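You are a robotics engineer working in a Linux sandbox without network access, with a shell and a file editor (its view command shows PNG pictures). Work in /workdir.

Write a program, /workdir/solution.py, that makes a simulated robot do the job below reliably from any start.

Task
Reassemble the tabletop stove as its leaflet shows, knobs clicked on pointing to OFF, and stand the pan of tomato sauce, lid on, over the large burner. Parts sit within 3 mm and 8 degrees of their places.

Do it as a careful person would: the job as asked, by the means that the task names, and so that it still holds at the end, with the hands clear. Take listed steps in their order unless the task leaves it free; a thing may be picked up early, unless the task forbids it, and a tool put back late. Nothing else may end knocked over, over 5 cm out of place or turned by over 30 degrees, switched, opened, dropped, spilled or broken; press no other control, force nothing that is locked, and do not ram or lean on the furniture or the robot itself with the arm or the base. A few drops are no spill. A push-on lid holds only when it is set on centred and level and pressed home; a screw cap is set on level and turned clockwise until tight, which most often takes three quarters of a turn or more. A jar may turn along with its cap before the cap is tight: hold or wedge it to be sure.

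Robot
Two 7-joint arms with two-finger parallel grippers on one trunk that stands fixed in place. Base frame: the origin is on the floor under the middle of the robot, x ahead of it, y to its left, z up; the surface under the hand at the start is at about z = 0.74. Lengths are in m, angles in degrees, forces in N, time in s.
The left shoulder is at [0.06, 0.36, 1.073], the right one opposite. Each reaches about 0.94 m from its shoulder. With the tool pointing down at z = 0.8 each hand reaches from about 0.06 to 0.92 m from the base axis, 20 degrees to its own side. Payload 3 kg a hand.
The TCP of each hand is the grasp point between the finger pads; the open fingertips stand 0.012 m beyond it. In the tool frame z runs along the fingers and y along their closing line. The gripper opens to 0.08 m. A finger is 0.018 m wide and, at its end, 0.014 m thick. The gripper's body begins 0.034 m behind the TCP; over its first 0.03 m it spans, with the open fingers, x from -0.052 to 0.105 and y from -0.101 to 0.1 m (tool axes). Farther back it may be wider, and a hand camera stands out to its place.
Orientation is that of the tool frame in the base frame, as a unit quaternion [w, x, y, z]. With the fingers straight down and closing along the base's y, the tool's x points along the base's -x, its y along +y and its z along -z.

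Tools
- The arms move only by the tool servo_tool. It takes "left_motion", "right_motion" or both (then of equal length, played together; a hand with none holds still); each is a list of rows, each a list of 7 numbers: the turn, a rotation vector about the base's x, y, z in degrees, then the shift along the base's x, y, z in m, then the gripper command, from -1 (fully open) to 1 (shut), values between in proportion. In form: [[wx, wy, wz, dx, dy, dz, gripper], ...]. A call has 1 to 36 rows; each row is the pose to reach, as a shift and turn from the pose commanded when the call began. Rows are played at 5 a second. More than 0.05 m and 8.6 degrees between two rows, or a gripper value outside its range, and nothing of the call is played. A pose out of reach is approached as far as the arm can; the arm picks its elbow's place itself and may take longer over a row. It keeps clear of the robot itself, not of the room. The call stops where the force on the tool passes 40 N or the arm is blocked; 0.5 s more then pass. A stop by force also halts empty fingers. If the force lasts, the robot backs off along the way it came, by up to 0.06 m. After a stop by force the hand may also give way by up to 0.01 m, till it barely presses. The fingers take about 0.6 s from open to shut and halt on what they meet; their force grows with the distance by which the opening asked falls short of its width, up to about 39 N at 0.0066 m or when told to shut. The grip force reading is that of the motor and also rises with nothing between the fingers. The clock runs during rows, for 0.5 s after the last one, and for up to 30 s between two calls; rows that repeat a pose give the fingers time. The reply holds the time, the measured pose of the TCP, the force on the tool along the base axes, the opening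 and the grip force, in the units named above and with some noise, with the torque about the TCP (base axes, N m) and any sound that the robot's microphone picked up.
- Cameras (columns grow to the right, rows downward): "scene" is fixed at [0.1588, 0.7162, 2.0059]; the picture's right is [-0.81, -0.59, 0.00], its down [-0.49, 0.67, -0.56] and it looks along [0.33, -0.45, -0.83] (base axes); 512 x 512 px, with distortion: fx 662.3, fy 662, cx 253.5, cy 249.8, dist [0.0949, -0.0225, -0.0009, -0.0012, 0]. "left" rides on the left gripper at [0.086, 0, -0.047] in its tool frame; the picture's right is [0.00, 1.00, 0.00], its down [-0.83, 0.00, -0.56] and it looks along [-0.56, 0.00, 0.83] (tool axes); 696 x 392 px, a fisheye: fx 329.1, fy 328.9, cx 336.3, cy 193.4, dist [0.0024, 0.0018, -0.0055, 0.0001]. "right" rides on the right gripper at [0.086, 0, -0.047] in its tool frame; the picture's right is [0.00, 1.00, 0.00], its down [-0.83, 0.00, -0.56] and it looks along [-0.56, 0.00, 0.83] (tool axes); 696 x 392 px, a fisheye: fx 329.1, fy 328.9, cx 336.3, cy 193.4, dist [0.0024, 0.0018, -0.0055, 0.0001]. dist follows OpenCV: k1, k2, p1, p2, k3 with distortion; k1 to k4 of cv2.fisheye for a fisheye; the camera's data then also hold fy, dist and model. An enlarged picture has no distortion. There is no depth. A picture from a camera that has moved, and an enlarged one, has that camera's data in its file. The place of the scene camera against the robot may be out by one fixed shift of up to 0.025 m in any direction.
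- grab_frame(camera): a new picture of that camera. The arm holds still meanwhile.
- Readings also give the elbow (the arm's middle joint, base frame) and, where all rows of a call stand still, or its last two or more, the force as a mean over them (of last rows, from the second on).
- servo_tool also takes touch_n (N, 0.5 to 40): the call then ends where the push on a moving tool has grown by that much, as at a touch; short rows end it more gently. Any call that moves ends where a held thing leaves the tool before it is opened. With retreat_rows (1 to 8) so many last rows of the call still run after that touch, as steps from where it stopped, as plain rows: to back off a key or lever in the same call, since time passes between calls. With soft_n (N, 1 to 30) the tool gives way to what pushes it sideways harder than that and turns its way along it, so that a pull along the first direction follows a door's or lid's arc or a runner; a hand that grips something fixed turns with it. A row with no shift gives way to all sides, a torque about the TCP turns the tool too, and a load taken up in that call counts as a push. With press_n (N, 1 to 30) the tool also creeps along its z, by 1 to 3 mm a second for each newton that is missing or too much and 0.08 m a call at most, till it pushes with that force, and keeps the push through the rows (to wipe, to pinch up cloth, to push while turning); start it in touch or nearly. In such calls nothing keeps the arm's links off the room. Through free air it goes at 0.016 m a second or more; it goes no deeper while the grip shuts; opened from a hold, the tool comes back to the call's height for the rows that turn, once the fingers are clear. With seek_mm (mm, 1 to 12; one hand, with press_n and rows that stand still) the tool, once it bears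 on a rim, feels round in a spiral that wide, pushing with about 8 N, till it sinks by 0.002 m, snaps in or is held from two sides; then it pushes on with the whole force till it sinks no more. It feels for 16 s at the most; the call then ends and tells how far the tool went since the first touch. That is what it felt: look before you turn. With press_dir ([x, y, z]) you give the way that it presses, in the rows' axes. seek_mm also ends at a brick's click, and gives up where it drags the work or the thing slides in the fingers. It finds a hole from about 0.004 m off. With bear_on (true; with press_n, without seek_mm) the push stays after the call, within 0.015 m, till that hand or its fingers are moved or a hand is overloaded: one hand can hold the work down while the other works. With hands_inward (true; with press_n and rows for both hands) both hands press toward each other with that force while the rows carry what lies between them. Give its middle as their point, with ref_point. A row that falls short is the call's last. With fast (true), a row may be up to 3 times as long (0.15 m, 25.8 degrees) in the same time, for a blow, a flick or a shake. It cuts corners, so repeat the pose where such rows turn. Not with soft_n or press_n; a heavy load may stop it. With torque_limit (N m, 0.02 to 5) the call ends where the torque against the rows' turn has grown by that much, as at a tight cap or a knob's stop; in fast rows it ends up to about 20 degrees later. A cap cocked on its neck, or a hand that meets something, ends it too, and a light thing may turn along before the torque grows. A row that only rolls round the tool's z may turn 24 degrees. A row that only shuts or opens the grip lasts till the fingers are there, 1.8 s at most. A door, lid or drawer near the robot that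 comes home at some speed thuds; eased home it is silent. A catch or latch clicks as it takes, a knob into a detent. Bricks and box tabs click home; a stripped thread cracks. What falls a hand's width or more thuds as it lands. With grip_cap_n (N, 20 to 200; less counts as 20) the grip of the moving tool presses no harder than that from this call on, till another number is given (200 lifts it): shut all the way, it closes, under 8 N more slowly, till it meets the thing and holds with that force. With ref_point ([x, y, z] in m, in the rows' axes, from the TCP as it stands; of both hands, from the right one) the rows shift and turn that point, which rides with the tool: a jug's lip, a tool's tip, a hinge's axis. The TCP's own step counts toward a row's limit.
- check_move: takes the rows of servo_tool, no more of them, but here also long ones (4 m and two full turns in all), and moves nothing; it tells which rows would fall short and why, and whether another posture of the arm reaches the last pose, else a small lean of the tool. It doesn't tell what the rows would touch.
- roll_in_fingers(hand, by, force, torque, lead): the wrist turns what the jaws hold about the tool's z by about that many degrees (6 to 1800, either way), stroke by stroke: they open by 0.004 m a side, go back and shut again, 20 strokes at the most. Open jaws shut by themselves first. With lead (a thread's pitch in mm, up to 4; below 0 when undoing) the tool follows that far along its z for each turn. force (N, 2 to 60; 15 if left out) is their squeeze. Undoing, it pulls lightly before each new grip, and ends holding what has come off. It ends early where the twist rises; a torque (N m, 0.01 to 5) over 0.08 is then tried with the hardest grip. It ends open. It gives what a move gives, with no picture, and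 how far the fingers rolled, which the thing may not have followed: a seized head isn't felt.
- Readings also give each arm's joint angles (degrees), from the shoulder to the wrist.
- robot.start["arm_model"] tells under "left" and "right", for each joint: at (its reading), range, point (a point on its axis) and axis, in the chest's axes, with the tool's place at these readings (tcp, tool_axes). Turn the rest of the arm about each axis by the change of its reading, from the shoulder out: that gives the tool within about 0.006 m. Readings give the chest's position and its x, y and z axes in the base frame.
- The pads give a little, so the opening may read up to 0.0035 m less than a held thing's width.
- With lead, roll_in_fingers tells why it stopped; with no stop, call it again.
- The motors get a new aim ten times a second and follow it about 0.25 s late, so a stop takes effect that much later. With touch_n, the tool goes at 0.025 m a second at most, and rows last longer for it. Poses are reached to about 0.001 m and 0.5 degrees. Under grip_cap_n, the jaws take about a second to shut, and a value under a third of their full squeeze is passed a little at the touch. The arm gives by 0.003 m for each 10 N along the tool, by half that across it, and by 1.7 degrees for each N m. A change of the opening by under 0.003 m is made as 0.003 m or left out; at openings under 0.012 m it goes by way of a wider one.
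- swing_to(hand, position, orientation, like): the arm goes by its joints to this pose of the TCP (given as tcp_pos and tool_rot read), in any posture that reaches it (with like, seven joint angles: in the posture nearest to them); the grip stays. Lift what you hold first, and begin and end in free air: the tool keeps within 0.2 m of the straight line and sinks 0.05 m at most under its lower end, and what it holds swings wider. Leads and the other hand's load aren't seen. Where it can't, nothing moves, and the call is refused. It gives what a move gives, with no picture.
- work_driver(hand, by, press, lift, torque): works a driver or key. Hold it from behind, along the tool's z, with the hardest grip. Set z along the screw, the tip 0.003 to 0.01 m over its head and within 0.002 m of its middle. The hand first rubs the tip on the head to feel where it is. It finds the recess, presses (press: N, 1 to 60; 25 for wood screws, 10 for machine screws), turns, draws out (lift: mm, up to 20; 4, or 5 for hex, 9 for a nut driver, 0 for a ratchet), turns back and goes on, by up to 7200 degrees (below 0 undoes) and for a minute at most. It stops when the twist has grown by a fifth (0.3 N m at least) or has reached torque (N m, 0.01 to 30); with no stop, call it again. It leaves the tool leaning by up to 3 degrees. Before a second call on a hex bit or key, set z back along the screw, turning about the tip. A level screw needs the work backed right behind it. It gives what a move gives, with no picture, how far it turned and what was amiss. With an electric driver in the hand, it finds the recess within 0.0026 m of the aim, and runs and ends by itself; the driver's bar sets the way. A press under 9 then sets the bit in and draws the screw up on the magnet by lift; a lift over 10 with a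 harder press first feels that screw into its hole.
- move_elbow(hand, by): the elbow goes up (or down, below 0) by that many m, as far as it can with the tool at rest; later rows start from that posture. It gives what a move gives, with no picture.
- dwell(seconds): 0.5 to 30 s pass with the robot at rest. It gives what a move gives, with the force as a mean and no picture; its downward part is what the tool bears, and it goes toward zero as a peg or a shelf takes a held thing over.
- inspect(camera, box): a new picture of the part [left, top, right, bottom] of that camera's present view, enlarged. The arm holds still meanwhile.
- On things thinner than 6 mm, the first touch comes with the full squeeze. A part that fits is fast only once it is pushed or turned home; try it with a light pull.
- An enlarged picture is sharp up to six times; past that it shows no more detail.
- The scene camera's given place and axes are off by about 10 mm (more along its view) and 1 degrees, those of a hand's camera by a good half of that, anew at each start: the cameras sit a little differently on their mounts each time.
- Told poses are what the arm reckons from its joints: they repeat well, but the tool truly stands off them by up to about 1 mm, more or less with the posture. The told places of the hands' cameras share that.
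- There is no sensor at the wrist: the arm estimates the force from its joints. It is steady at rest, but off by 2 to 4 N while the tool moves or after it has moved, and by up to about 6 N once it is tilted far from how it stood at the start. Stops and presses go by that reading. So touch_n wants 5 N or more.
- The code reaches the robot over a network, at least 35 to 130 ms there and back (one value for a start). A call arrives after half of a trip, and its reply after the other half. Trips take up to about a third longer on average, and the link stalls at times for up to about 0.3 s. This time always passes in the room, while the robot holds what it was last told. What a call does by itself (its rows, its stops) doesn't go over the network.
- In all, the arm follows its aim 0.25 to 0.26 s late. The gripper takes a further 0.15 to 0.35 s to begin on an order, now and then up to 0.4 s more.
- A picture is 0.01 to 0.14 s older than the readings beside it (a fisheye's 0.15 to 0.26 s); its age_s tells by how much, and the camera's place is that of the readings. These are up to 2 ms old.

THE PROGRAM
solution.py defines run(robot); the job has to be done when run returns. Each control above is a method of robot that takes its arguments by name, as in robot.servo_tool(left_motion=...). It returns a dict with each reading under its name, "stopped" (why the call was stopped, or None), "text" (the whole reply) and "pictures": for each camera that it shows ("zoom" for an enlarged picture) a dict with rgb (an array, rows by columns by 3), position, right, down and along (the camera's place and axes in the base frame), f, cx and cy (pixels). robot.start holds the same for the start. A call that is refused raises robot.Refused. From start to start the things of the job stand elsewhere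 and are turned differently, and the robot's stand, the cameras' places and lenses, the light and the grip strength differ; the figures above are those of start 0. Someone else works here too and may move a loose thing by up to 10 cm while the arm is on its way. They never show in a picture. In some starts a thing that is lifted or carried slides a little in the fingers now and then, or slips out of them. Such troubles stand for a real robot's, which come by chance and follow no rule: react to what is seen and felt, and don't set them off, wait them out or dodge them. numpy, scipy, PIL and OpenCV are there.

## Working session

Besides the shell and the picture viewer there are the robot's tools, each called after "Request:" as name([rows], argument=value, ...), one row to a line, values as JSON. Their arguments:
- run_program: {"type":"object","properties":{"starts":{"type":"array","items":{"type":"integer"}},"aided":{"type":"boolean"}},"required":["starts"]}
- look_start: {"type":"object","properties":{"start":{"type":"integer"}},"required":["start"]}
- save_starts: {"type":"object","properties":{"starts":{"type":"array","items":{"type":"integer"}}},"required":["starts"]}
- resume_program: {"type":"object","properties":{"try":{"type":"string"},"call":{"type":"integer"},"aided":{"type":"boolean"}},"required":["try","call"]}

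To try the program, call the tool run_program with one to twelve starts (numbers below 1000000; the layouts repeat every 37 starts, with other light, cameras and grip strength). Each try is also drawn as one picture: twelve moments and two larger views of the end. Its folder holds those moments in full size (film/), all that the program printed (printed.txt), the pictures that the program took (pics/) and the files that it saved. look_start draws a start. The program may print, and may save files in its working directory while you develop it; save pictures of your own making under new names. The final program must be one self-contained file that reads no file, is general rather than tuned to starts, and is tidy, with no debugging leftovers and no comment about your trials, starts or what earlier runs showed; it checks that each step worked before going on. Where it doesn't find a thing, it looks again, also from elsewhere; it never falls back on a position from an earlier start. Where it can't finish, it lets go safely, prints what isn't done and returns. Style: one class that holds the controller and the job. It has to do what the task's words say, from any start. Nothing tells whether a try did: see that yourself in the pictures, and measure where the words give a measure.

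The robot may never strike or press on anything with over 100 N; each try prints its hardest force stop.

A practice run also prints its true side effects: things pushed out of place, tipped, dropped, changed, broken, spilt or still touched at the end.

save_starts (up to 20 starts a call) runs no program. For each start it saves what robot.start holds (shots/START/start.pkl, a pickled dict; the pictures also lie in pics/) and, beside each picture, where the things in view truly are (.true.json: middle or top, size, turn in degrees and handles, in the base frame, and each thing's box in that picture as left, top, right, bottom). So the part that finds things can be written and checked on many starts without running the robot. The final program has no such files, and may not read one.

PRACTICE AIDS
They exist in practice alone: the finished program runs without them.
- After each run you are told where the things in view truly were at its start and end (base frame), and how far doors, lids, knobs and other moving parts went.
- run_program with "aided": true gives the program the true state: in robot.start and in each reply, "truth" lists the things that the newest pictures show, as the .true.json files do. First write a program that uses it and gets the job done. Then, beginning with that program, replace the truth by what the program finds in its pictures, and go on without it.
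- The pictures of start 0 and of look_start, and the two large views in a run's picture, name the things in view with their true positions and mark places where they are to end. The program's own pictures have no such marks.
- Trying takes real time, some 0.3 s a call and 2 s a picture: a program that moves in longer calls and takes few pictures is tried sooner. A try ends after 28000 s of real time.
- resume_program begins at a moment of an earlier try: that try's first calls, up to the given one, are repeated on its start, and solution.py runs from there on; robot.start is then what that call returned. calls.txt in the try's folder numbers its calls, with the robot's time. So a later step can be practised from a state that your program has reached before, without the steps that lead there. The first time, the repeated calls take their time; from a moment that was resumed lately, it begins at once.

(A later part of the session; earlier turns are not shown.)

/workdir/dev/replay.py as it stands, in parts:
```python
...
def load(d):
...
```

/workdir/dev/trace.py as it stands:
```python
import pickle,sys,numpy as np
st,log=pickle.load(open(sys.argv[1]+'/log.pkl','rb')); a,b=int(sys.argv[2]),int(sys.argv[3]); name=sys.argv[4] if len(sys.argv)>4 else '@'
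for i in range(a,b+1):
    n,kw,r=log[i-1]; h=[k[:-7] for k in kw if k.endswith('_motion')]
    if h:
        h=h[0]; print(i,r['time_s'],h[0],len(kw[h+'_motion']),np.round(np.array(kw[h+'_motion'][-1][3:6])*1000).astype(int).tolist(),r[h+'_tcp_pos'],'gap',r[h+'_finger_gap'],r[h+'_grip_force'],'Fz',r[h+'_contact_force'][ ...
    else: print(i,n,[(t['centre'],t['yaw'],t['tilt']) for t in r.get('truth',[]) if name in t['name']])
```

```bash
cd /workdir && cat > dev/grips.py <<'E'
import pickle,numpy as np,sys,re,collections
R=collections.defaultdict(list)
for d in sys.argv[1:]:
    st,log=pickle.load(open(d+'/log.pkl','rb')); L=open(d+'/dbg.txt').read()
    for m in re.finditer(r'\[(\d+)\] +gap (\S+) of (\S+)',L):
        i=int(m[1]); n,kw,r=log[i-1]; h=[q[:-7] for q in kw if q.endswith('_motion')][0]
        f=[log[j][2].get(h+'_grip_force') for j in range(i-2,i+3)]
        R[round(float(m[3])*1000,1)].append((f,round(r['time_s']-log[i-2][2]['time_s'],1)))
for w,v in sorted(R.items()):
    print(w,len(v)); 
    for x in v[:: max(1,len(v)//6)]: print('   ',x)
E
python3 dev/grips.py runs/016_start*; echo; python3 dev/grips.py runs/015_start* | head -24
```

```text
6.0 24
    ([7.1, 23.8, 24.2, 23.9, 24.2], 1.6)
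    ([4.9, 22.1, 22.0, 22.1, 21.9], 1.8)
    ([9.9, 30.8, 30.8, 30.6, 30.5], 1.6)
    ([5.5, 23.8, 24.0, 23.3, 24.4], 1.5)
    ([5.5, 5.2, 25.8, 0.1, 0.0], 6.0)
    ([5.5, 4.7, 5.9, 32.0, 32.0], 6.0)
11.2 29
    ([4.2, 23.4, 23.1, 22.5, 22.8], 1.4)
    ([9.0, 22.5, 22.1, 22.3, 21.6], 1.4)
    ([9.8, 33.2, 33.0, 33.2, 32.9], 1.6)
    ([5.1, 23.3, 23.7, 23.1, 23.8], 1.4)
    ([5.8, 34.5, 34.7, 34.2, 34.6], 1.4)
    ([11.6, 28.3, 28.5, 28.1, 28.0], 1.7)
    ([12.8, 32.2, 32.0, 32.1, 32.4], 1.7)
    ([11.5, 28.0, 27.9, 27.5, 27.9], 1.6)
14.0 36
    ([6.8, 24.3, 23.8, 24.0, 24.5], 1.5)
    ([3.8, 32.7, 33.0, 32.8, 32.1], 1.4)
    ([3.1, 23.9, 24.2, 24.0, 24.3], 1.5)
    ([3.9, 27.7, 27.6, 27.9, 27.3], 1.6)
    ([6.0, 43.2, 43.1, 42.9, 42.4], 1.6)
    ([6.9, 32.4, 31.8, 31.6, 31.8], 1.5)
20.0 6
    ([5.4, 23.9, 23.6, 23.8, 23.7], 1.5)
    ([4.5, 21.2, 21.4, 21.8, 21.7], 1.4)
    ([6.6, 30.9, 30.9, 30.9, 30.9], 1.3)
    ([5.3, 23.6, 23.7, 23.4, 23.5], 1.4)
    ([6.7, 32.5, 32.7, 32.1, 32.3], 1.6)
    ([5.8, 27.5, 27.7, 28.0, 28.1], 1.5)
27.5 6
    ([7.3, 23.3, 23.5, 23.2, 22.9], 1.7)
    ([6.7, 21.8, 21.8, 21.3, 21.6], 1.5)
    ([9.8, 30.0, 29.9, 29.5, 29.3], 1.5)
    ([4.2, 23.1, 23.3, 23.2, 23.7], 1.4)
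    ([6.4, 31.5, 31.5, 31.6, 32.3], 1.5)
    ([4.0, 27.3, 27.0, 27.4, 26.6], 1.6)
28.5 1
    ([10.7, 27.1, 27.3, 26.6, 27.3], 1.5)
40.0 22
    ([5.3, 23.2, 22.6, 23.1, 22.6], 1.4)
    ([2.6, 21.2, 21.3, 21.7, 21.4], 1.4)
    ([4.4, 29.1, 29.1, 29.7, 28.9], 1.5)
    ([2.9, 22.8, 22.9, 23.1, 23.3], 1.5)
    ([6.2, 26.5, 26.6, 26.5, 26.6], 1.6)
    ([3.6, 30.4, 30.1, 30.7, 30.5], 1.4)
    ([5.4, 30.2, 30.0, 30.1, 30.6], 1.7)
    ([4.4, 26.0, 26.4, 26.2, 27.0], 1.4)
50.0 23
    ([23.9, 23.9, 23.6, 24.2, 24.3], 1.3)
    ([6.8, 21.4, 20.7, 21.3, 21.9], 1.6)
    ([5.4, 29.3, 28.9, 29.3, 29.6], 1.4)
    ([24.1, 23.4, 23.9, 23.1, 23.9], 1.1)
    ([3.5, 26.5, 26.4, 27.2, 26.6], 1.4)
    ([3.7, 31.6, 31.4, 24.7, 0.1], 1.6)
    ([4.0, 33.5, 33.6, 33.7, 33.5], 1.6)
    ([3.1, 27.0, 27.3, 27.5, 26.5], 1.3)
60.0 23
    ([23.5, 23.6, 24.2, 23.8, 23.6], 1.2)
    ([4.4, 21.5, 21.1, 21.1, 21.2], 1.4)
    ([6.1, 30.0, 30.0, 29.9, 30.1], 1.3)
    ([23.5, 24.0, 24.0, 23.6, 24.0], 1.2)
    ([2.6, 27.3, 27.0, 27.3, 26.9], 1.4)
    ([4.6, 31.8, 32.1, 31.8, 32.1], 1.7)
    ([2.6, 33.5, 34.0, 33.9, 33.7], 1.9)
    ([4.5, 26.9, 27.7, 27.2, 27.5], 1.6)
Traceback (most recent call last):
  File "/workdir/dev/grips.py", line 8, in <module>
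    R[round(float(m[3])*1000,1)].append((f,round(r['time_s']-log[i-2][2]['time_s'],1)))
                                                             ~~~~~~~~~~~^^^^^^^^^^
KeyError: 'time_s'
```

```bash
cd /workdir && cat > dev/grips.py <<'E'
import pickle,numpy as np,sys,re,collections
R=collections.defaultdict(list)
for d in sys.argv[2:]:
    st,log=pickle.load(open(d+'/log.pkl','rb')); L=open(d+'/dbg.txt').read()
    for m in re.finditer(r'\[(\d+)\] +gap (\S+) of (\S+)',L):
        i=int(m[1]); n,kw,r=log[i-1]; h=[q[:-7] for q in kw if q.endswith('_motion')][0]
        f=[log[j][2].get(h+'_grip_force') for j in range(i-2,i+3)]
        R[round(float(m[3])*1000,1)].append((d[5:],i,h,f,[log[j][2].get(h+'_finger_gap') for j in range(i-2,i+1)],round(r['time_s']-log[i-2][2].get('time_s',0),1), (r['stopped'] or '')[:50]))
for w,v in sorted(R.items()):
    if w==float(sys.argv[1]):
        for x in v: print('   ',*x)
E
python3 dev/grips.py 6 runs/016_start*; echo; python3 dev/grips.py 6 runs/015_start* ; python3 dev/grips.py 11.2 runs/016_start*
```

```text
    016_start11 305 left [7.1, 23.8, 24.2, 23.9, 24.2] [0.006, 0.0058, 0.0058] 1.6 
    016_start11 324 left [5.5, 23.6, 24.1, 23.8, 23.9] [0.006, 0.0058, 0.0058] 1.4 
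    016_start11 344 left [5.7, 24.2, 23.9, 24.5, 24.5] [0.006, 0.0058, 0.0058] 1.6 
    016_start12 301 left [6.6, 22.0, 21.9, 22.2, 22.4] [0.0059, 0.0057, 0.0057] 1.6 
    016_start12 321 left [4.9, 22.1, 22.0, 22.1, 21.9] [0.0059, 0.0059, 0.0059] 1.8 
    016_start12 342 left [4.6, 21.9, 21.9, 22.2, 22.0] [0.0059, 0.0059, 0.0057] 1.7 
    016_start13 299 right [5.3, 5.9, 5.6, 5.6, 25.2] [0.006, 0.006, 0.006] 6.1 
    016_start14 293 right [9.5, 30.5, 31.4, 30.6, 31.2] [0.0059, 0.0057, 0.0057] 1.3 
    016_start14 313 left [9.9, 30.8, 30.8, 30.6, 30.5] [0.0059, 0.0057, 0.0057] 1.6 
    016_start14 333 left [7.3, 30.9, 31.2, 30.4, 31.0] [0.0059, 0.0057, 0.0057] 1.6 
    016_start15 295 right [3.4, 3.5, 23.9, 24.2, 23.5] [0.0061, 0.0061, 0.0058] 5.9 
    016_start15 315 left [5.1, 24.1, 23.9, 24.0, 24.4] [0.0061, 0.0058, 0.0058] 1.5 
    016_start15 335 left [5.5, 23.8, 24.0, 23.3, 24.4] [0.0061, 0.0058, 0.0058] 1.5 
    016_start16 304 right [6.6, 6.4, 6.9, 5.1, 35.9] [0.006, 0.006, 0.006] 6.0 
    016_start16 324 left [6.5, 6.8, 5.5, 5.6, 27.7] [0.006, 0.006, 0.0057] 6.0 
    016_start17 311 left [4.3, 4.3, 28.2, 28.6, 21.2] [0.0061, 0.0061, 0.0058] 6.1 
    016_start18 309 right [5.5, 5.2, 25.8, 0.1, 0.0] [0.006, 0.006, 0.0] 6.0 
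    016_start18 321 right [7.1, 32.4, 33.4, 33.1, 32.8] [0.006, 0.0056, 0.0056] 1.6 
    016_start18 342 left [7.0, 32.8, 33.2, 32.6, 33.2] [0.006, 0.0056, 0.0056] 1.5 
    016_start18 364 left [6.4, 33.4, 33.3, 32.5, 32.7] [0.006, 0.0056, 0.0056] 1.4 
    016_start24 315 right [5.5, 4.7, 5.9, 32.0, 32.0] [0.006, 0.006, 0.006] 6.0 
    016_start6 319 right [4.5, 4.6, 5.2, 27.7, 28.2] [0.006, 0.006, 0.006] 6.0 
    016_start6 339 left [6.8, 28.1, 27.9, 28.0, 27.5] [0.006, 0.0057, 0.0057] 1.6 
    016_start6 359 left [6.3, 28.5, 28.0, 27.7, 27.8] [0.006, 0.0057, 0.0057] 1.6 

    015_start10 288 right [None, 38.8, 38.9, 39.2, 39.2] [None, 0.0056, 0.0056] 517.2 
    015_start10 307 left [None, 38.8, 39.1, 38.0, 38.6] [None, 0.0056, 0.0056] 549.4 
    015_start10 325 left [None, 39.4, 39.3, 39.2, 39.0] [None, 0.0056, 0.0056] 579.1 
    015_start19 295 right [None, 42.8, 42.9, 43.0, 42.8] [None, 0.0057, 0.0057] 551.4 
    015_start19 314 left [None, 43.0, 43.0, 43.5, 42.8] [None, 0.0057, 0.0057] 582.2 
    015_start19 335 left [0.0, 42.9, 43.4, 42.7, 43.4] [0.0138, 0.0057, 0.0057] 1.5 
    015_start24 299 right [None, 32.2, 32.4, 32.1, 32.0] [None, 0.0057, 0.0057] 584.9 
    015_start24 318 left [None, 32.0, 31.7, 32.2, 32.3] [None, 0.0057, 0.0057] 617.0 
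    015_start24 336 left [None, 31.8, 31.3, 31.9, 32.0] [None, 0.0057, 0.0057] 646.7 
    015_start27 350 right [None, 32.8, 33.2, 32.9, 33.1] [None, 0.0058, 0.0058] 681.0 
    015_start27 369 left [None, 33.0, 33.1, 32.9, 33.0] [None, 0.0058, 0.0058] 711.1 
    015_start27 388 left [None, 32.9, 32.8, 33.4, 33.3] [None, 0.0058, 0.0058] 740.6 
    015_start31 293 right [0.1, 29.4, 28.7, 28.9, 28.6] [0.0143, 0.0058, 0.0058] 1.6 
    015_start31 312 left [None, 29.0, 29.2, 29.1, 28.8] [None, 0.0058, 0.0058] 572.2 
    015_start31 330 left [None, 28.9, 29.1, 29.2, 28.8] [None, 0.0058, 0.0058] 600.1 
    015_start5 282 right [0.0, 26.2, 26.1, 26.2, 25.4] [0.0144, 0.0058, 0.0058] 1.6 
    015_start5 302 left [0.0, 25.8, 26.1, 26.7, 26.1] [0.0141, 0.0058, 0.0058] 1.4 
    015_start5 321 left [None, 25.3, 26.5, 25.8, 26.5] [None, 0.0058, 0.0058] 571.0 
    015_start6 355 left [None, 28.2, 27.4, 27.9, 28.0] [None, 0.0057, 0.0057] 654.6 
    015_start6 374 left [None, 28.3, 28.2, 28.3, 28.1] [None, 0.0057, 0.0057] 685.5 
    015_start6 394 right [None, 28.0, 27.8, 28.3, 27.6] [None, 0.0057, 0.0057] 722.0 
    015_start8 309 right [None, 26.2, 26.3, 26.3, 26.1] [None, 0.0058, 0.0058] 574.9 
    015_start8 329 left [0.0, 26.2, 25.9, 25.8, 26.2] [0.0141, 0.0058, 0.0058] 1.3 
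    015_start8 348 left [0.1, 26.6, 25.9, 25.9, 26.0] [0.0138, 0.0058, 0.0058] 1.6 
    015_start9 301 right [None, 29.8, 29.6, 29.8, 29.6] [None, 0.0057, 0.0057] 544.9 
    015_start9 321 left [0.0, 29.8, 29.7, 29.8, 29.8] [0.014, 0.0057, 0.0057] 1.6 
    015_start9 339 left [None, 29.7, 30.3, 30.0, 30.2] [None, 0.0057, 0.0057] 602.9 
    016_start11 242 right [4.2, 23.4, 23.1, 22.5, 22.8] [0.012, 0.0112, 0.0112] 1.4 
    016_start11 262 right [9.7, 24.2, 24.3, 24.0, 24.0] [0.0116, 0.0112, 0.0112] 1.4 
    016_start11 283 right [9.7, 23.8, 24.1, 23.9, 24.0] [0.0116, 0.0112, 0.0112] 1.6 
    016_start12 233 right [8.5, 21.8, 22.2, 21.7, 21.3] [0.0116, 0.0113, 0.0113] 1.6 
    016_start12 254 right [9.0, 22.5, 22.1, 22.3, 21.6] [0.0116, 0.0113, 0.0113] 1.4 
    016_start12 280 left [5.9, 22.9, 21.8, 22.0, 22.6] [0.0119, 0.0113, 0.0113] 0.8 stopped in row 1 (left hand): the held thing left 
    016_start13 234 right [14.2, 33.1, 32.9, 33.0, 33.5] [0.0114, 0.0111, 0.0111] 1.4 
    016_start13 255 right [13.8, 33.0, 32.9, 32.7, 33.0] [0.0114, 0.0111, 0.0111] 1.4 
    016_start13 279 right [9.8, 33.2, 33.0, 33.2, 32.9] [0.0117, 0.0111, 0.0111] 1.6 
    016_start14 231 right [12.6, 31.2, 30.9, 31.2, 30.4] [0.0116, 0.0111, 0.0111] 1.4 
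    016_start14 252 right [12.8, 30.5, 31.1, 31.2, 30.6] [0.0116, 0.0111, 0.0111] 1.8 
    016_start14 273 right [12.3, 31.0, 30.7, 31.4, 30.7] [0.0116, 0.0111, 0.0111] 1.5 
    016_start15 232 right [5.1, 23.3, 23.7, 23.1, 23.8] [0.0119, 0.0112, 0.0112] 1.4 
    016_start15 253 right [4.2, 23.3, 23.0, 23.3, 23.0] [0.0119, 0.0112, 0.0112] 1.5 
    016_start15 275 right [9.2, 24.3, 23.7, 23.7, 23.8] [0.0115, 0.0112, 0.0112] 1.4 
    016_start16 242 right [6.2, 34.4, 34.7, 34.1, 34.7] [0.0117, 0.0112, 0.0112] 1.6 
    016_start16 263 right [5.8, 34.5, 34.7, 34.2, 34.6] [0.0117, 0.0112, 0.0112] 1.4 
    016_start16 284 right [6.5, 36.2, 35.6, 35.9, 36.2] [0.012, 0.0112, 0.0112] 0.7 stopped in row 1 (right hand): the held thing left
    016_start17 246 right [7.2, 27.7, 27.3, 26.8, 27.3] [0.0118, 0.0112, 0.0112] 1.7 
    016_start17 267 right [10.8, 27.9, 27.8, 27.5, 28.0] [0.0115, 0.0112, 0.0112] 1.4 
    016_start17 290 left [11.6, 28.3, 28.5, 28.1, 28.0] [0.0115, 0.0112, 0.0112] 1.7 
    016_start18 247 right [5.7, 31.9, 32.0, 31.4, 31.9] [0.012, 0.0112, 0.0112] 1.4 
    016_start18 268 right [5.0, 31.4, 31.1, 31.4, 31.3] [0.012, 0.0112, 0.0112] 1.5 
    016_start18 289 right [5.1, 31.1, 32.1, 31.2, 32.0] [0.012, 0.0112, 0.0112] 1.7 
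    016_start24 249 right [12.8, 32.2, 32.0, 32.1, 32.4] [0.0116, 0.0111, 0.0111] 1.7 
    016_start24 273 right [13.4, 31.8, 32.3, 32.7, 32.0] [0.0116, 0.0111, 0.0111] 1.6 
    016_start24 295 right [13.8, 31.9, 32.3, 31.5, 32.1] [0.0116, 0.0111, 0.0111] 1.6 
    016_start6 242 right [8.3, 27.9, 27.3, 28.0, 27.7] [0.0118, 0.0112, 0.0112] 1.4 
    016_start6 264 right [11.5, 28.0, 27.9, 27.5, 27.9] [0.0115, 0.0112, 0.0112] 1.6 
```

```bash
cd /workdir && grep -B3 -A1 "force on the tool" runs/016_start{6,11,12,15,16}/dbg.txt | cut -c1-170
```

```text
runs/016_start6/dbg.txt-[51]    base [-0.1  0.2 -0. ] 0.81 301
runs/016_start6/dbg.txt-[53]    hold [-0.1 -0.   0. ] [0.1 0.5 0. ] 0.83 53
runs/016_start6/dbg.txt-[53]    base [-0.  -0.2  0. ] 0.61 552
runs/016_start6/dbg.txt:[55]    ! the force on the tool changed by as much as w None
runs/016_start6/dbg.txt-[55]    short 11.5 off [ 0.4 -0.2] push -1.0
--
runs/016_start6/dbg.txt-[96]    base [-0.4  0.1  0. ] 0.8 195
runs/016_start6/dbg.txt-[98]    hold [ 0.2  0.  -0.1] [-0.1 -0.1 -0.3] 0.92 48
runs/016_start6/dbg.txt-[98]    base [ 0.  0. -0.] 0.8 359
runs/016_start6/dbg.txt:[100]    ! the force on the tool changed by as much as w None
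runs/016_start6/dbg.txt-[100]    short 11.6 off [ 0.3 -1.6] push -0.1
--
runs/016_start6/dbg.txt-[248]    hold [ 0.2  0.  -0.2] [-0.   0.6 -0.1] 0.92 73
runs/016_start6/dbg.txt-[248]    base [-0.1  0.  -0.2] 0.71 145
runs/016_start6/dbg.txt-[250]    short 1.3 off [0.4 0.3] push 8.9
runs/016_start6/dbg.txt:[252]    ! the force on the tool changed by as much as w snap
runs/016_start6/dbg.txt-[252]    short 0.3 off [0.4 0.1] push -2.4
--
runs/016_start6/dbg.txt-[259]    above [ 522.2 -381.5  739.1   37.8    0. ] 0.88 112 
runs/016_start6/dbg.txt-[260]    short 0.5 off [0.3 0.1] push 2.6
runs/016_start6/dbg.txt-[261]    close [ 522.  -381.9  740.    37.8    0.1] 0.87 92 off [-0.7 -0.1  0.4]
runs/016_start6/dbg.txt:[263]    ! the force on the tool passed its limit at 40  None
runs/016_start6/dbg.txt-[264]    gap 0.0112 of 0.0112
--
runs/016_start6/dbg.txt-[270]    hold [-0.2 -0.   0.3] [-0.2  0.7  0.2] 0.73 70
runs/016_start6/dbg.txt-[270]    base [-0.1  0.1 -0.2] 0.74 167
runs/016_start6/dbg.txt-[272]    short 0.7 off [0.3 0.3] push 4.4
runs/016_start6/dbg.txt:[273]    ! the force on the tool changed by as much as w snap
runs/016_start6/dbg.txt-[273]    short -0.4 off [ 0.4 -0.1] push -4.4
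--
runs/016_start6/dbg.txt-[306]    hold [-0.1 -0.   0.1] [0.1 0.  0. ] 0.83 97
runs/016_start6/dbg.txt-[306]    base [ 0. -0.  0.] 0.0 0
runs/016_start6/dbg.txt-[308]    short 0.7 off [-0.5 -0.1] push 5.3
runs/016_start6/dbg.txt:[309]    ! the force on the tool changed by as much as w snap
runs/016_start6/dbg.txt-[309]    short -0.6 off [-0.7  0.2] push -3.9
--
runs/016_start11/dbg.txt-[238]    above [ 504.8 -410.1  739.2  -22.4    0. ] 0.92 116 
runs/016_start11/dbg.txt-[239]    short 0.8 off [0.4 0.2] push 2.2
runs/016_start11/dbg.txt-[240]    close [ 505.3 -410.   740.4  -21.9    0. ] 0.83 96 off [-0.2  0.1  0.4]
runs/016_start11/dbg.txt:[241]    ! the force on the tool passed its limit at 40  None
runs/016_start11/dbg.txt-[242]    gap 0.0112 of 0.0112
--
runs/016_start11/dbg.txt-[248]    hold [-0.  0. -0.] [-0.1 -0.2  0. ] 0.89 73
runs/016_start11/dbg.txt-[248]    base [-0.1 -0.1 -0.1] 0.76 151
runs/016_start11/dbg.txt-[250]    short 0.9 off [-0.   0.1] push 6.7
runs/016_start11/dbg.txt:[251]    ! the force on the tool changed by as much as w snap
runs/016_start11/dbg.txt-[251]    short -0.2 off [ 0.1 -0.2] push -3.5
--
runs/016_start11/dbg.txt-[255]    CHECK knob [-0.4 -0.2 -0.1] [-0.3  0.4 -0.4] 0.78 115
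runs/016_start11/dbg.txt-[255] 500s knob [ 566.1 -376.2  740.    34.5    0. ] -> place right [34. -0.  0.] [ 0.518 -0.11   0.818  4.111 -0.01   0.015] 1.6
runs/016_start11/dbg.txt-[258]    above [ 566.2 -375.8  739.2   35.7    0. ] 0.93 107 
runs/016_start11/dbg.txt:[259]    ! the force on the tool changed by as much as w None
runs/016_start11/dbg.txt-[259]    short 0.7 off [0.1 0.3] push 0.5
--
runs/016_start11/dbg.txt-[268]    hold [ 0.   0.  -0.1] [-0.1  0.  -0.2] 0.87 70
runs/016_start11/dbg.txt-[268]    base [ 0.4  0.  -1. ] 0.72 172
runs/016_start11/dbg.txt-[270]    short 1.4 off [-0.   0.4] push 5.2
runs/016_start11/dbg.txt:[272]    ! the force on the tool changed by as much as w snap
runs/016_start11/dbg.txt-[272]    short 0.2 off [-0.3 -0.4] push -1.0
--
runs/016_start11/dbg.txt-[289]    hold [-0.3 -0.   0.4] [-0.1  0.4  0.1] 0.88 71
runs/016_start11/dbg.txt-[289]    base [ 0.2 -0.1 -0.4] 0.77 169
runs/016_start11/dbg.txt-[291]    short 1.5 off [0.2 0.2] push 4.6
runs/016_start11/dbg.txt:[293]    ! the force on the tool changed by as much as w snap
runs/016_start11/dbg.txt-[293]    short 0.3 off [-0.  -0.1] push -1.9
--
runs/016_start12/dbg.txt-[92]    base [ 0.2 -0.3  0.2] 0.84 170
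runs/016_start12/dbg.txt-[94]    hold [ 0.1 -0.  -0.1] [ 0.1 -0.4  0.3] 0.92 49
runs/016_start12/dbg.txt-[94]    base [-0.  -0.  -0.2] 0.8 336
runs/016_start12/dbg.txt:[96]    ! the force on the tool changed by as much as w None
runs/016_start12/dbg.txt-[96]    short 11.7 off [ 0.3 -0. ] push 0.6
--
runs/016_start12/dbg.txt-[239]    hold [-0.   0.   0.3] [-0.1  1.   0.2] 0.87 71
runs/016_start12/dbg.txt-[239]    base [ 0.2 -0.1 -0.3] 0.77 168
runs/016_start12/dbg.txt-[241]    short 1.1 off [ 0.4 -0.1] push 5.7
runs/016_start12/dbg.txt:[243]    ! the force on the tool changed by as much as w snap
runs/016_start12/dbg.txt-[243]    short 0.1 off [-0.  -0.1] push -2.1
--
runs/016_start12/dbg.txt-[260]    hold [-0.1 -0.   0. ] [ 0.  -0.1 -0.1] 0.9 79
runs/016_start12/dbg.txt-[260]    base [ 0.1 -0.   0.1] 0.79 147
runs/016_start12/dbg.txt-[262]    short 1.1 off [ 0.  -0.1] push 6.0
runs/016_start12/dbg.txt:[264]    ! the force on the tool changed by as much as w snap
runs/016_start12/dbg.txt-[264]    short -0.2 off [ 0.1 -0.1] push -4.2
--
runs/016_start12/dbg.txt-[275]    above [ 422.7 -296.1  739.2  -12.7    0. ] 0.88 115 
runs/016_start12/dbg.txt-[276]    short 0.5 off [-0.3 -1. ] push 4.4
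runs/016_start12/dbg.txt-[277]    close [ 423.  -296.4  739.9  -13.2    0.1] 0.88 82 off [-0.5 -0.8  0.2]
runs/016_start12/dbg.txt:[279]    ! the force on the tool passed its limit at 40  None
runs/016_start12/dbg.txt-[280]    ! the held thing left the tool; the commanded p None
--
runs/016_start12/dbg.txt-[286]    hold [-0.3 -0.   0.1] [-0.1 -0.6  0. ] 0.92 73
runs/016_start12/dbg.txt-[286]    base [-0.  -0.  -0.1] 0.77 145
runs/016_start12/dbg.txt-[288]    short 1.1 off [-0.1 -0.1] push 4.2
runs/016_start12/dbg.txt:[290]    ! the force on the tool changed by as much as w snap
runs/016_start12/dbg.txt-[290]    short -0.3 off [-0.2 -0. ] push 0.7
--
runs/016_start15/dbg.txt-[70]    base [0.4 0.1 0.2] 0.75 276
runs/016_start15/dbg.txt-[72]    hold [-0.3 -0.   0.1] [0.2 0.2 0.2] 0.91 53
runs/016_start15/dbg.txt-[72]    base [-0.1 -0.1 -0.1] 0.75 469
runs/016_start15/dbg.txt:[74]    ! the force on the tool changed by as much as w None
runs/016_start15/dbg.txt-[74]    short 12.2 off [ 0.5 -0.2] push 1.2
--
runs/016_start15/dbg.txt-[238]    hold [-0.1  0.   0. ] [ 0.  -0.1 -0. ] 0.91 72
runs/016_start15/dbg.txt-[238]    base [ 0.1 -0.   0. ] 0.75 144
runs/016_start15/dbg.txt-[240]    short 1.3 off [0.2 0.1] push 7.4
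runs/016_start15/dbg.txt:[242]    ! the force on the tool changed by as much as w snap
runs/016_start15/dbg.txt-[242]    short -0.2 off [ 0.  -0.1] push -4.0
--
runs/016_start15/dbg.txt-[246]    CHECK knob [-0.2 -0.1  0.1] [ 0.1  0.4 -0.1] 0.76 108
runs/016_start15/dbg.txt-[246] 430s knob [ 443.  -349.4  740.    -8.1    0. ] -> place right [172.  -0.   0.] [  0.54    0.049   0.818 178.634  -0.017   0.015] 1.4
runs/016_start15/dbg.txt-[249]    above [ 442.7 -349.4  739.2  -10.8    0. ] 0.91 115 
runs/016_start15/dbg.txt:[250]    ! the force on the tool passed its limit at 40  None
runs/016_start15/dbg.txt-[250]    short 0.3 off [0.6 0.3] push -0.3
runs/016_start15/dbg.txt-[251]    close [ 443.1 -349.1  739.6   -9.7    0.1] 0.8 92 off [0.1 0.  0.1]
runs/016_start15/dbg.txt:[252]    ! the force on the tool passed its limit at 40  None
runs/016_start15/dbg.txt-[253]    gap 0.0112 of 0.0112
--
runs/016_start15/dbg.txt-[259]    hold [-0.1 -0.   0.1] [ 0.1 -0.1 -0.1] 0.92 71
runs/016_start15/dbg.txt-[259]    base [-0.2 -0.  -0.3] 0.72 144
runs/016_start15/dbg.txt-[261]    short 1.1 off [-0.  -0.1] push 3.4
runs/016_start15/dbg.txt:[263]    ! the force on the tool changed by as much as w snap
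runs/016_start15/dbg.txt-[263]    short -0.1 off [-0.1 -0.4] push -1.7
--
runs/016_start15/dbg.txt-[281]    hold [ 0.1  0.  -0. ] [-0.1  0.3 -0.1] 0.89 69
runs/016_start15/dbg.txt-[281]    base [-0.1 -0.1  0.6] 0.76 167
runs/016_start15/dbg.txt-[283]    short 0.2 off [ 0.6 -0.2] push 2.6
runs/016_start15/dbg.txt:[284]    ! the force on the tool changed by as much as w snap
runs/016_start15/dbg.txt-[284]    short -0.9 off [0.4 0.4] push -2.2
--
runs/016_start16/dbg.txt-[73]    base [0.3 0.  0.2] 0.82 222
runs/016_start16/dbg.txt-[75]    hold [-0.1  0.   0. ] [0.1 0.  0.3] 0.92 52
runs/016_start16/dbg.txt-[75]    base [-0.1  0.  -0.1] 0.77 380
runs/016_start16/dbg.txt:[77]    ! the force on the tool changed by as much as w None
runs/016_start16/dbg.txt-[77]    short 12.2 off [ 0.9 -0.2] push 2.2
runs/016_start16/dbg.txt-[79]    hold [ 0. -0. -0.] [-0.   0.2 -0.1] 0.92 52
runs/016_start16/dbg.txt:[81]    ! the force on the tool changed by as much as w None
runs/016_start16/dbg.txt-[81]    short 12.3 off [1.1 0.1] push -0.1
--
runs/016_start16/dbg.txt-[103]    base [-0.1 -0.6 -1. ] 0.87 314
runs/016_start16/dbg.txt-[105]    hold [ 0.  -0.  -0.1] [-0.1  0.3  0.1] 0.83 55
runs/016_start16/dbg.txt-[105]    base [0.1 0.1 0.1] 0.79 593
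runs/016_start16/dbg.txt:[107]    ! the force on the tool changed by as much as w None
runs/016_start16/dbg.txt-[107]    short 12.2 off [0.9 0.3] push -0.2
--
runs/016_start16/dbg.txt-[238]    above [ 484.1 -383.4  739.1  -11.4    0. ] 0.93 108 
runs/016_start16/dbg.txt-[239]    short 0.5 off [-0.   0.6] push 0.5
runs/016_start16/dbg.txt-[240]    close [ 484.4 -383.1  739.7  -11.     0.1] 0.83 95 off [-0.4  0.2  0.1]
runs/016_start16/dbg.txt:[241]    ! the force on the tool passed its limit at 40  None
runs/016_start16/dbg.txt-[242]    gap 0.0112 of 0.0112
--
runs/016_start16/dbg.txt-[248]    hold [-0.1  0.   0.1] [ 0.1 -0.1 -0. ] 0.91 72
runs/016_start16/dbg.txt-[248]    base [-0.2 -0.1 -0.2] 0.78 149
runs/016_start16/dbg.txt-[250]    short 1.2 off [ 0.  -0.6] push 6.3
runs/016_start16/dbg.txt:[252]    ! the force on the tool changed by as much as w snap
runs/016_start16/dbg.txt-[252]    short -0.0 off [ 0.  -0.4] push -3.6
--
runs/016_start16/dbg.txt-[269]    hold [-0.1 -0.   0. ] [-0.  -0.1 -0. ] 0.9 73
runs/016_start16/dbg.txt-[269]    base [-0.1 -0.1 -0.1] 0.74 150
runs/016_start16/dbg.txt-[271]    short 1.2 off [-0.2  0.2] push 4.3
runs/016_start16/dbg.txt:[273]    ! the force on the tool changed by as much as w snap
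runs/016_start16/dbg.txt-[273]    short -0.2 off [-0.4 -0. ] push -0.5
--
runs/016_start16/dbg.txt-[280]    above [ 433.8 -529.7  739.4   88.2    0. ] 0.92 107 
runs/016_start16/dbg.txt-[281]    short 0.2 off [-0.2 -0.4] push 1.4
runs/016_start16/dbg.txt-[282]    close [ 433.6 -529.8  739.3   88.2    0.1] 0.79 92 off [ 0.3  0.  -0.3]
runs/016_start16/dbg.txt:[283]    ! the force on the tool passed its limit at 40  None
runs/016_start16/dbg.txt-[284]    ! the held thing left the tool; the commanded p None
--
runs/016_start16/dbg.txt-[290]    hold [-0.1 -0.   0.3] [-0.1  1.   0.4] 0.89 71
runs/016_start16/dbg.txt-[290]    base [-0.1 -0.1  0.1] 0.8 172
runs/016_start16/dbg.txt-[292]    short 0.8 off [-0.1  0.1] push 2.4
runs/016_start16/dbg.txt:[293]    ! the force on the tool changed by as much as w snap
runs/016_start16/dbg.txt-[293]    short -0.5 off [0.2 0.1] push -1.7
```

```bash
cd /workdir && for s in 11 13 6; do grep -B4 -A6 "not between" runs/016_start$s/dbg.txt | cut -c1-170; echo; done; awk -F'[][]' '$2>=118 && $2<=180' runs/016_start21/dbg.txt | cut -c1-170
```

```text
[163]    CHECK medium crown [ 0.  -0.4 -0.1] [-0.   0.  -1.2] 0.77 247
[163] 348s medium cap [ 777.2 -220.6  740.    -0.     0. ] -> place right [30.  4.  0.] [ 0.619 -0.102  0.835 33.137  4.016  0.003] 1.3
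[168]    above [ 777.1 -220.5  739.2   -0.     0. ] 0.94 90 
[169]    short -0.3 off [ 0.1 -0.2] push 0.3
[170] TROUBLE the medium cap is not between the fingers
[175] found medium cap [ 744.9 -281.4  739.5   -0.     0. ] 0.94 0.85
[175] 372s large cap [ 787.8 -135.7  740.     0.     0. ] -> place right [-20.   4.   0.] [  0.608   0.042   0.835 -35.56    4.276   0.032] 1.3
[177]    above [ 787.9 -135.7  739.3    0.     0. ] 0.96 107 
[178]    short -0.2 off [-0.  -0.4] push 0.5
[179]    close [ 787.6 -135.5  740.    -0.     0.1] 0.85 107 off [-0.5  0.4  0.9]
[182]    gap 0.0594 of 0.06

[155]    CHECK small crown [-0.3  0.2  0.2] [-0.  -0.1  0.6] 0.66 227
[155] 312s medium cap [ 787.8 -233.2  740.    -0.     0. ] -> place right [20.  8.  0.] [ 0.634 -0.095  0.835 28.747  8.321  0.212] 1.3
[159]    above [ 788.3 -233.6  739.3   -0.     0. ] 0.92 91 
[160]    short -0.3 off [0.5 0.2] push 0.8
[161] TROUBLE the medium cap is not between the fingers
[166] found medium cap [ 824.2 -196.6  739.1   -0.     0. ] 0.87 0.64
[166] 334s small cap [ 756.  -301.9  740.    -0.     0. ] -> place right [-40.   8.   0.] [  0.63   -0.241   0.835 -40.825   7.938   0.092] 1.3
[168]    above [ 757.  -302.6  739.     0.     0. ] 0.94 74 
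[169]    short -0.2 off [0.  0.2] push 0.7
[170]    close [ 756.4 -301.9  740.1    0.     0. ] 0.86 74 off [-0.9  0.1  1.3]
[173]    gap 0.039 of 0.04

[281]    above [ 622.4 -562.5  738.5   19.     0. ] 0.87 111 turned
[281] 529s knob [ 622.4 -562.5  738.5   19.     0. ] -> place right [19.  8.  0.] [ 0.531  0.046  0.819 -6.545  7.977  0.025] 1.8
[285]    above [ 622.3 -563.1  738.    18.7    0. ] 0.84 107 
[286]    short -0.0 off [-0.   0.5] push 0.5
[287] TROUBLE the knob is not between the fingers
[293] found knob [ 694.4 -617.4  739.2   21.2    0. ] 0.83 0.55
[293] 544s knob [ 694.4 -617.4  740.    21.2    0. ] -> place right [111.  40.   0.] [ 0.53   0.054  0.821 83.455 39.975 -0.023] 7.1
[296]    above [ 693.4 -616.6  739.5   19.2    0. ] 0.85 111 
[297]    short 0.6 off [-0.1 -0.3] push 0.5
[298]    close [ 693.4 -616.6  739.6   21.6    0.2] 0.79 112 off [ 0.6  0.1 -0.2]
[300]    gap 0.0293 of 0.0285

[118]    close [684.3 364.9 741.3  25.8   0.1] 0.78 288 off [-0.4  0.5  0.9]
[121]    gap 0.0589 of 0.06
[125]    hold [ 0.1 -0.  -0.2] [-0.  -0.3  0.3] 0.7 299
[125]    base [ 0.8 -0.1 -0.1] 0.81 226
[127]    hold [-0. -0. -0.] [-0.1  0.1 -0.1] 0.69 300
[127]    base [-0.1  0.1 -0. ] 0.79 433
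[129]    short 2.0 off [0.3 0.5] push 7.8
[134]    base [-0.3  0.1  0.3] 0.78 137
[134]    CHECK large crown [0.4 0.2 0.3] [ 0.2 -0.9  0.6] 0.29 310
[134] TROUBLE the large crown does not sit right
[152] found large cap [809.2 -82.4 739.5  -0.    0. ] 0.94 0.77
[152] found medium cap [ 779.4 -186.3  740.2   -0.     0. ] 0.94 0.75
[152] found small cap [ 778.2 -253.2  740.2   -0.     0. ] 0.95 0.74
[152] found knob [ 561.7 -487.9  739.4   28.7    0. ] 0.93 0.73
[152] found knob [ 564.6 -390.3  739.4  -29.2    0. ] 0.94 0.72
[152] found lid [ 681.3 -448.5  740.     0.     0. ] 0.87 0.7
[152] found knob [ 470.4 -299.1  739.6    1.7    0. ] 0.93 0.64
[152] found stand [538.8 376.8 741.1  -2.1   0. ] 0.93 0.42
[152] found stand [489.9 222.2 740.9  -0.1   0. ] 0.91 0.39
[152] found stand [773.4 201.6 740.6   9.3   0. ] 0.9 0.37
[152] found medium crown [792.3 318.4 740.8  -3.5   0. ] 0.74 0.37
[152] found small crown [891.6 345.6 740.7  85.6   0. ] 0.74 0.34
[152] found pan [ 900.7 -434.1  740.4 -108.7    0. ] 0.69 0.33
[152] 281s medium crown [792.3 318.4 740.   -3.5   0. ] -> place left [46.  8.  0.] [ 0.652 -0.104  0.822 51.882  8.004 -0.008] 1.4
[155]    above [791.8 318.9 740.5  -3.7   0. ] 0.74 306 
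[156]    short 0.1 off [ 0.6 -0.7] push 2.5
[157]    close [791.9 318.5 740.7  -3.7   0.3] 0.77 274 off [-0.1  0.6  0.1]
[159]    gap 0.049 of 0.05
[163]    hold [-0.2 -0.1  0.2] [ 0.3  0.3 -0.3] 0.7 268
[163]    base [ 0.2 -0.1  0.2] 0.82 236
[165]    hold [ 0. -0. -0.] [-0.   0.  -0.1] 0.68 268
[165]    base [-0.1 -0.2 -0.3] 0.74 444
[167]    short -0.1 off [ 0.4 -0.1] push 5.3
[171]    base [-0.  -0.1 -0.1] 0.8 149
[171]    CHECK medium crown [ 0.4 -0.1  0. ] [-0.1 -0.  -0.1] 0.68 271
[171] 342s large crown [646.6  39.5 807.3   2.5   1. ] -> place left [52.  3. -1.] [ 0.647  0.04   0.821 51.983  3.99  -0.023] 1.5
[173]    above [647.7  39.8 808.3   4.8   1. ] 0.49 315 
[174]    short 0.2 off [ 0.2 -0.2] push 1.9
[175] TROUBLE the large crown is not between the fingers
```

```bash
cd /workdir && python3 dev/trace.py runs/016_start21 118 135 "large burner" | cut -c1-200; cat dev/pic.py; python3 dev/pic.py 3 1 runs/016_start21:127,134,173
```

```text
118 inspect [([0.68, 0.363, 0.749], -64.0, 0)]
119 230.6 l 1 [0, 1, 1] [0.6853, 0.3647, 0.7563] gap 0.0676 0.1 Fz 1.3  
120 232.2 l 3 [0, 0, 0] [0.6852, 0.3648, 0.7562] gap 0.0594 2.6 Fz 1.2  
121 234.1 l 3 [0, 0, 0] [0.6852, 0.3648, 0.7562] gap 0.0589 33.5 Fz 1.2  
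122 235.1 l 2 [0, 0, 20] [0.6849, 0.3648, 0.7761] gap 0.0589 34.0 Fz -0.8  
123 236.3 l 3 [0, 0, 76] [0.6845, 0.3648, 0.8514] gap 0.0589 33.9 Fz -1.3  
124 239.5 l 13 [-38, -326, 28] [0.647, 0.0391, 0.8797] gap 0.0589 33.7 Fz -0.2  
125 inspect [([0.642, 0.04, 0.873], -88.0, 0)]
126 241.7 l 6 [0, 0, -32] [0.6478, 0.0387, 0.8486] gap 0.0589 33.7 Fz 0.3  
127 inspect [([0.643, 0.039, 0.842], -88.0, 0)]
128 242.9 l 1 [-1, 0, -5] [0.6471, 0.0382, 0.8436] gap 0.0589 34.2 Fz 1.3  
129 246.9 l 17 [0, 1, -23] [0.6476, 0.0393, 0.824] gap 0.0586 32.9 Fz 9.1  
130 247.8 l 2 [0, 0, 2] [0.6476, 0.0393, 0.824] gap 0.0586 32.5 Fz 4.2  
131 249.2 l 3 [0, 0, 0] [0.6476, 0.0393, 0.824] gap 0.0666 0.0 Fz 3.6  
132 250.4 l 3 [0, 0, 20] [0.6474, 0.0394, 0.8434] gap 0.0666 0.1 Fz 1.5  
133 251.7 l 4 [0, 0, 50] [0.6468, 0.0394, 0.8935] gap 0.0666 0.0 Fz 0.0  
134 inspect [([0.643, 0.039, 0.818], -86.0, 5)]
135 253.4 l 3 [0, 0, 0] [0.6468, 0.0394, 0.8935] gap 0.0746 0.0 Fz 0.0  
from replay import *
ims=[]
for a in sys.argv[3:]:
    d,ii=a.split(':'); st,L=load('runs/'+d)
    for i in map(int,ii.split(',')):
        p=list(L[i-1][2]['pictures'].values())[0]; im=cv2.imread(p['file'])[::-1,::-1]; im=((im/255.)**0.7*255).astype(np.uint8); cv2.putText(im,f'{d} {i}',(5,25),0,0.8,(0,255,255),2); ims.append(im)
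cv2.imwrite('view/a.png',mont(ims,int(sys.argv[1]),float(sys.argv[2])))Traceback (most recent call last):
  File "/workdir/dev/pic.py", line 4, in <module>
    d,ii=a.split(':'); st,L=load('runs/'+d)
                            ~~~~^^^^^^^^^^^
  File "/workdir/dev/replay.py", line 4, in load
    st,log=pickle.load(open(d+'/log.pkl','rb'))
                       ~~~~^^^^^^^^^^^^^^^^^^^
FileNotFoundError: [Errno 2] No such file or directory: 'runs/runs/016_start21/log.pkl'
```

View /workdir/view/a.png

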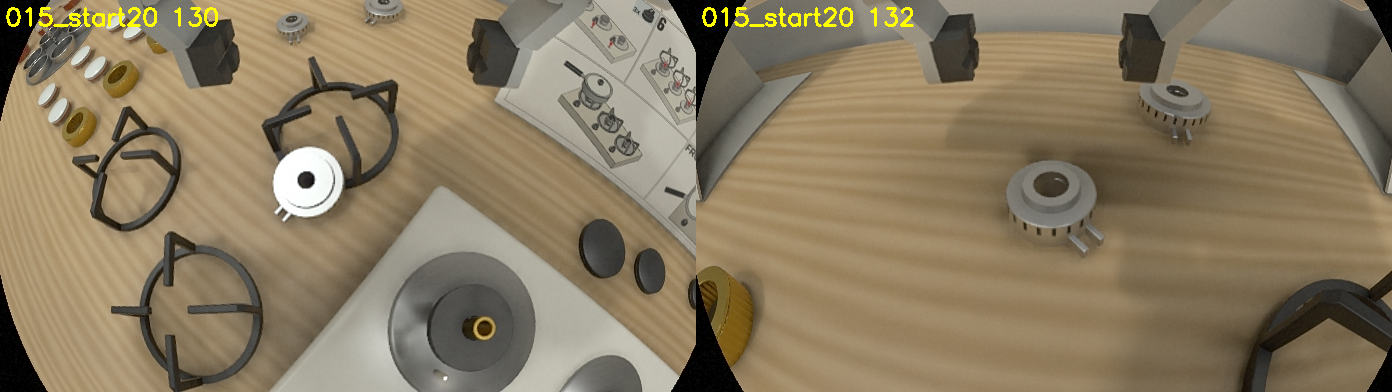

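```bash
cd /workdir && python3 dev/pic.py 3 0.8 016_start21:127,134,173
```

```text
(no output)
```

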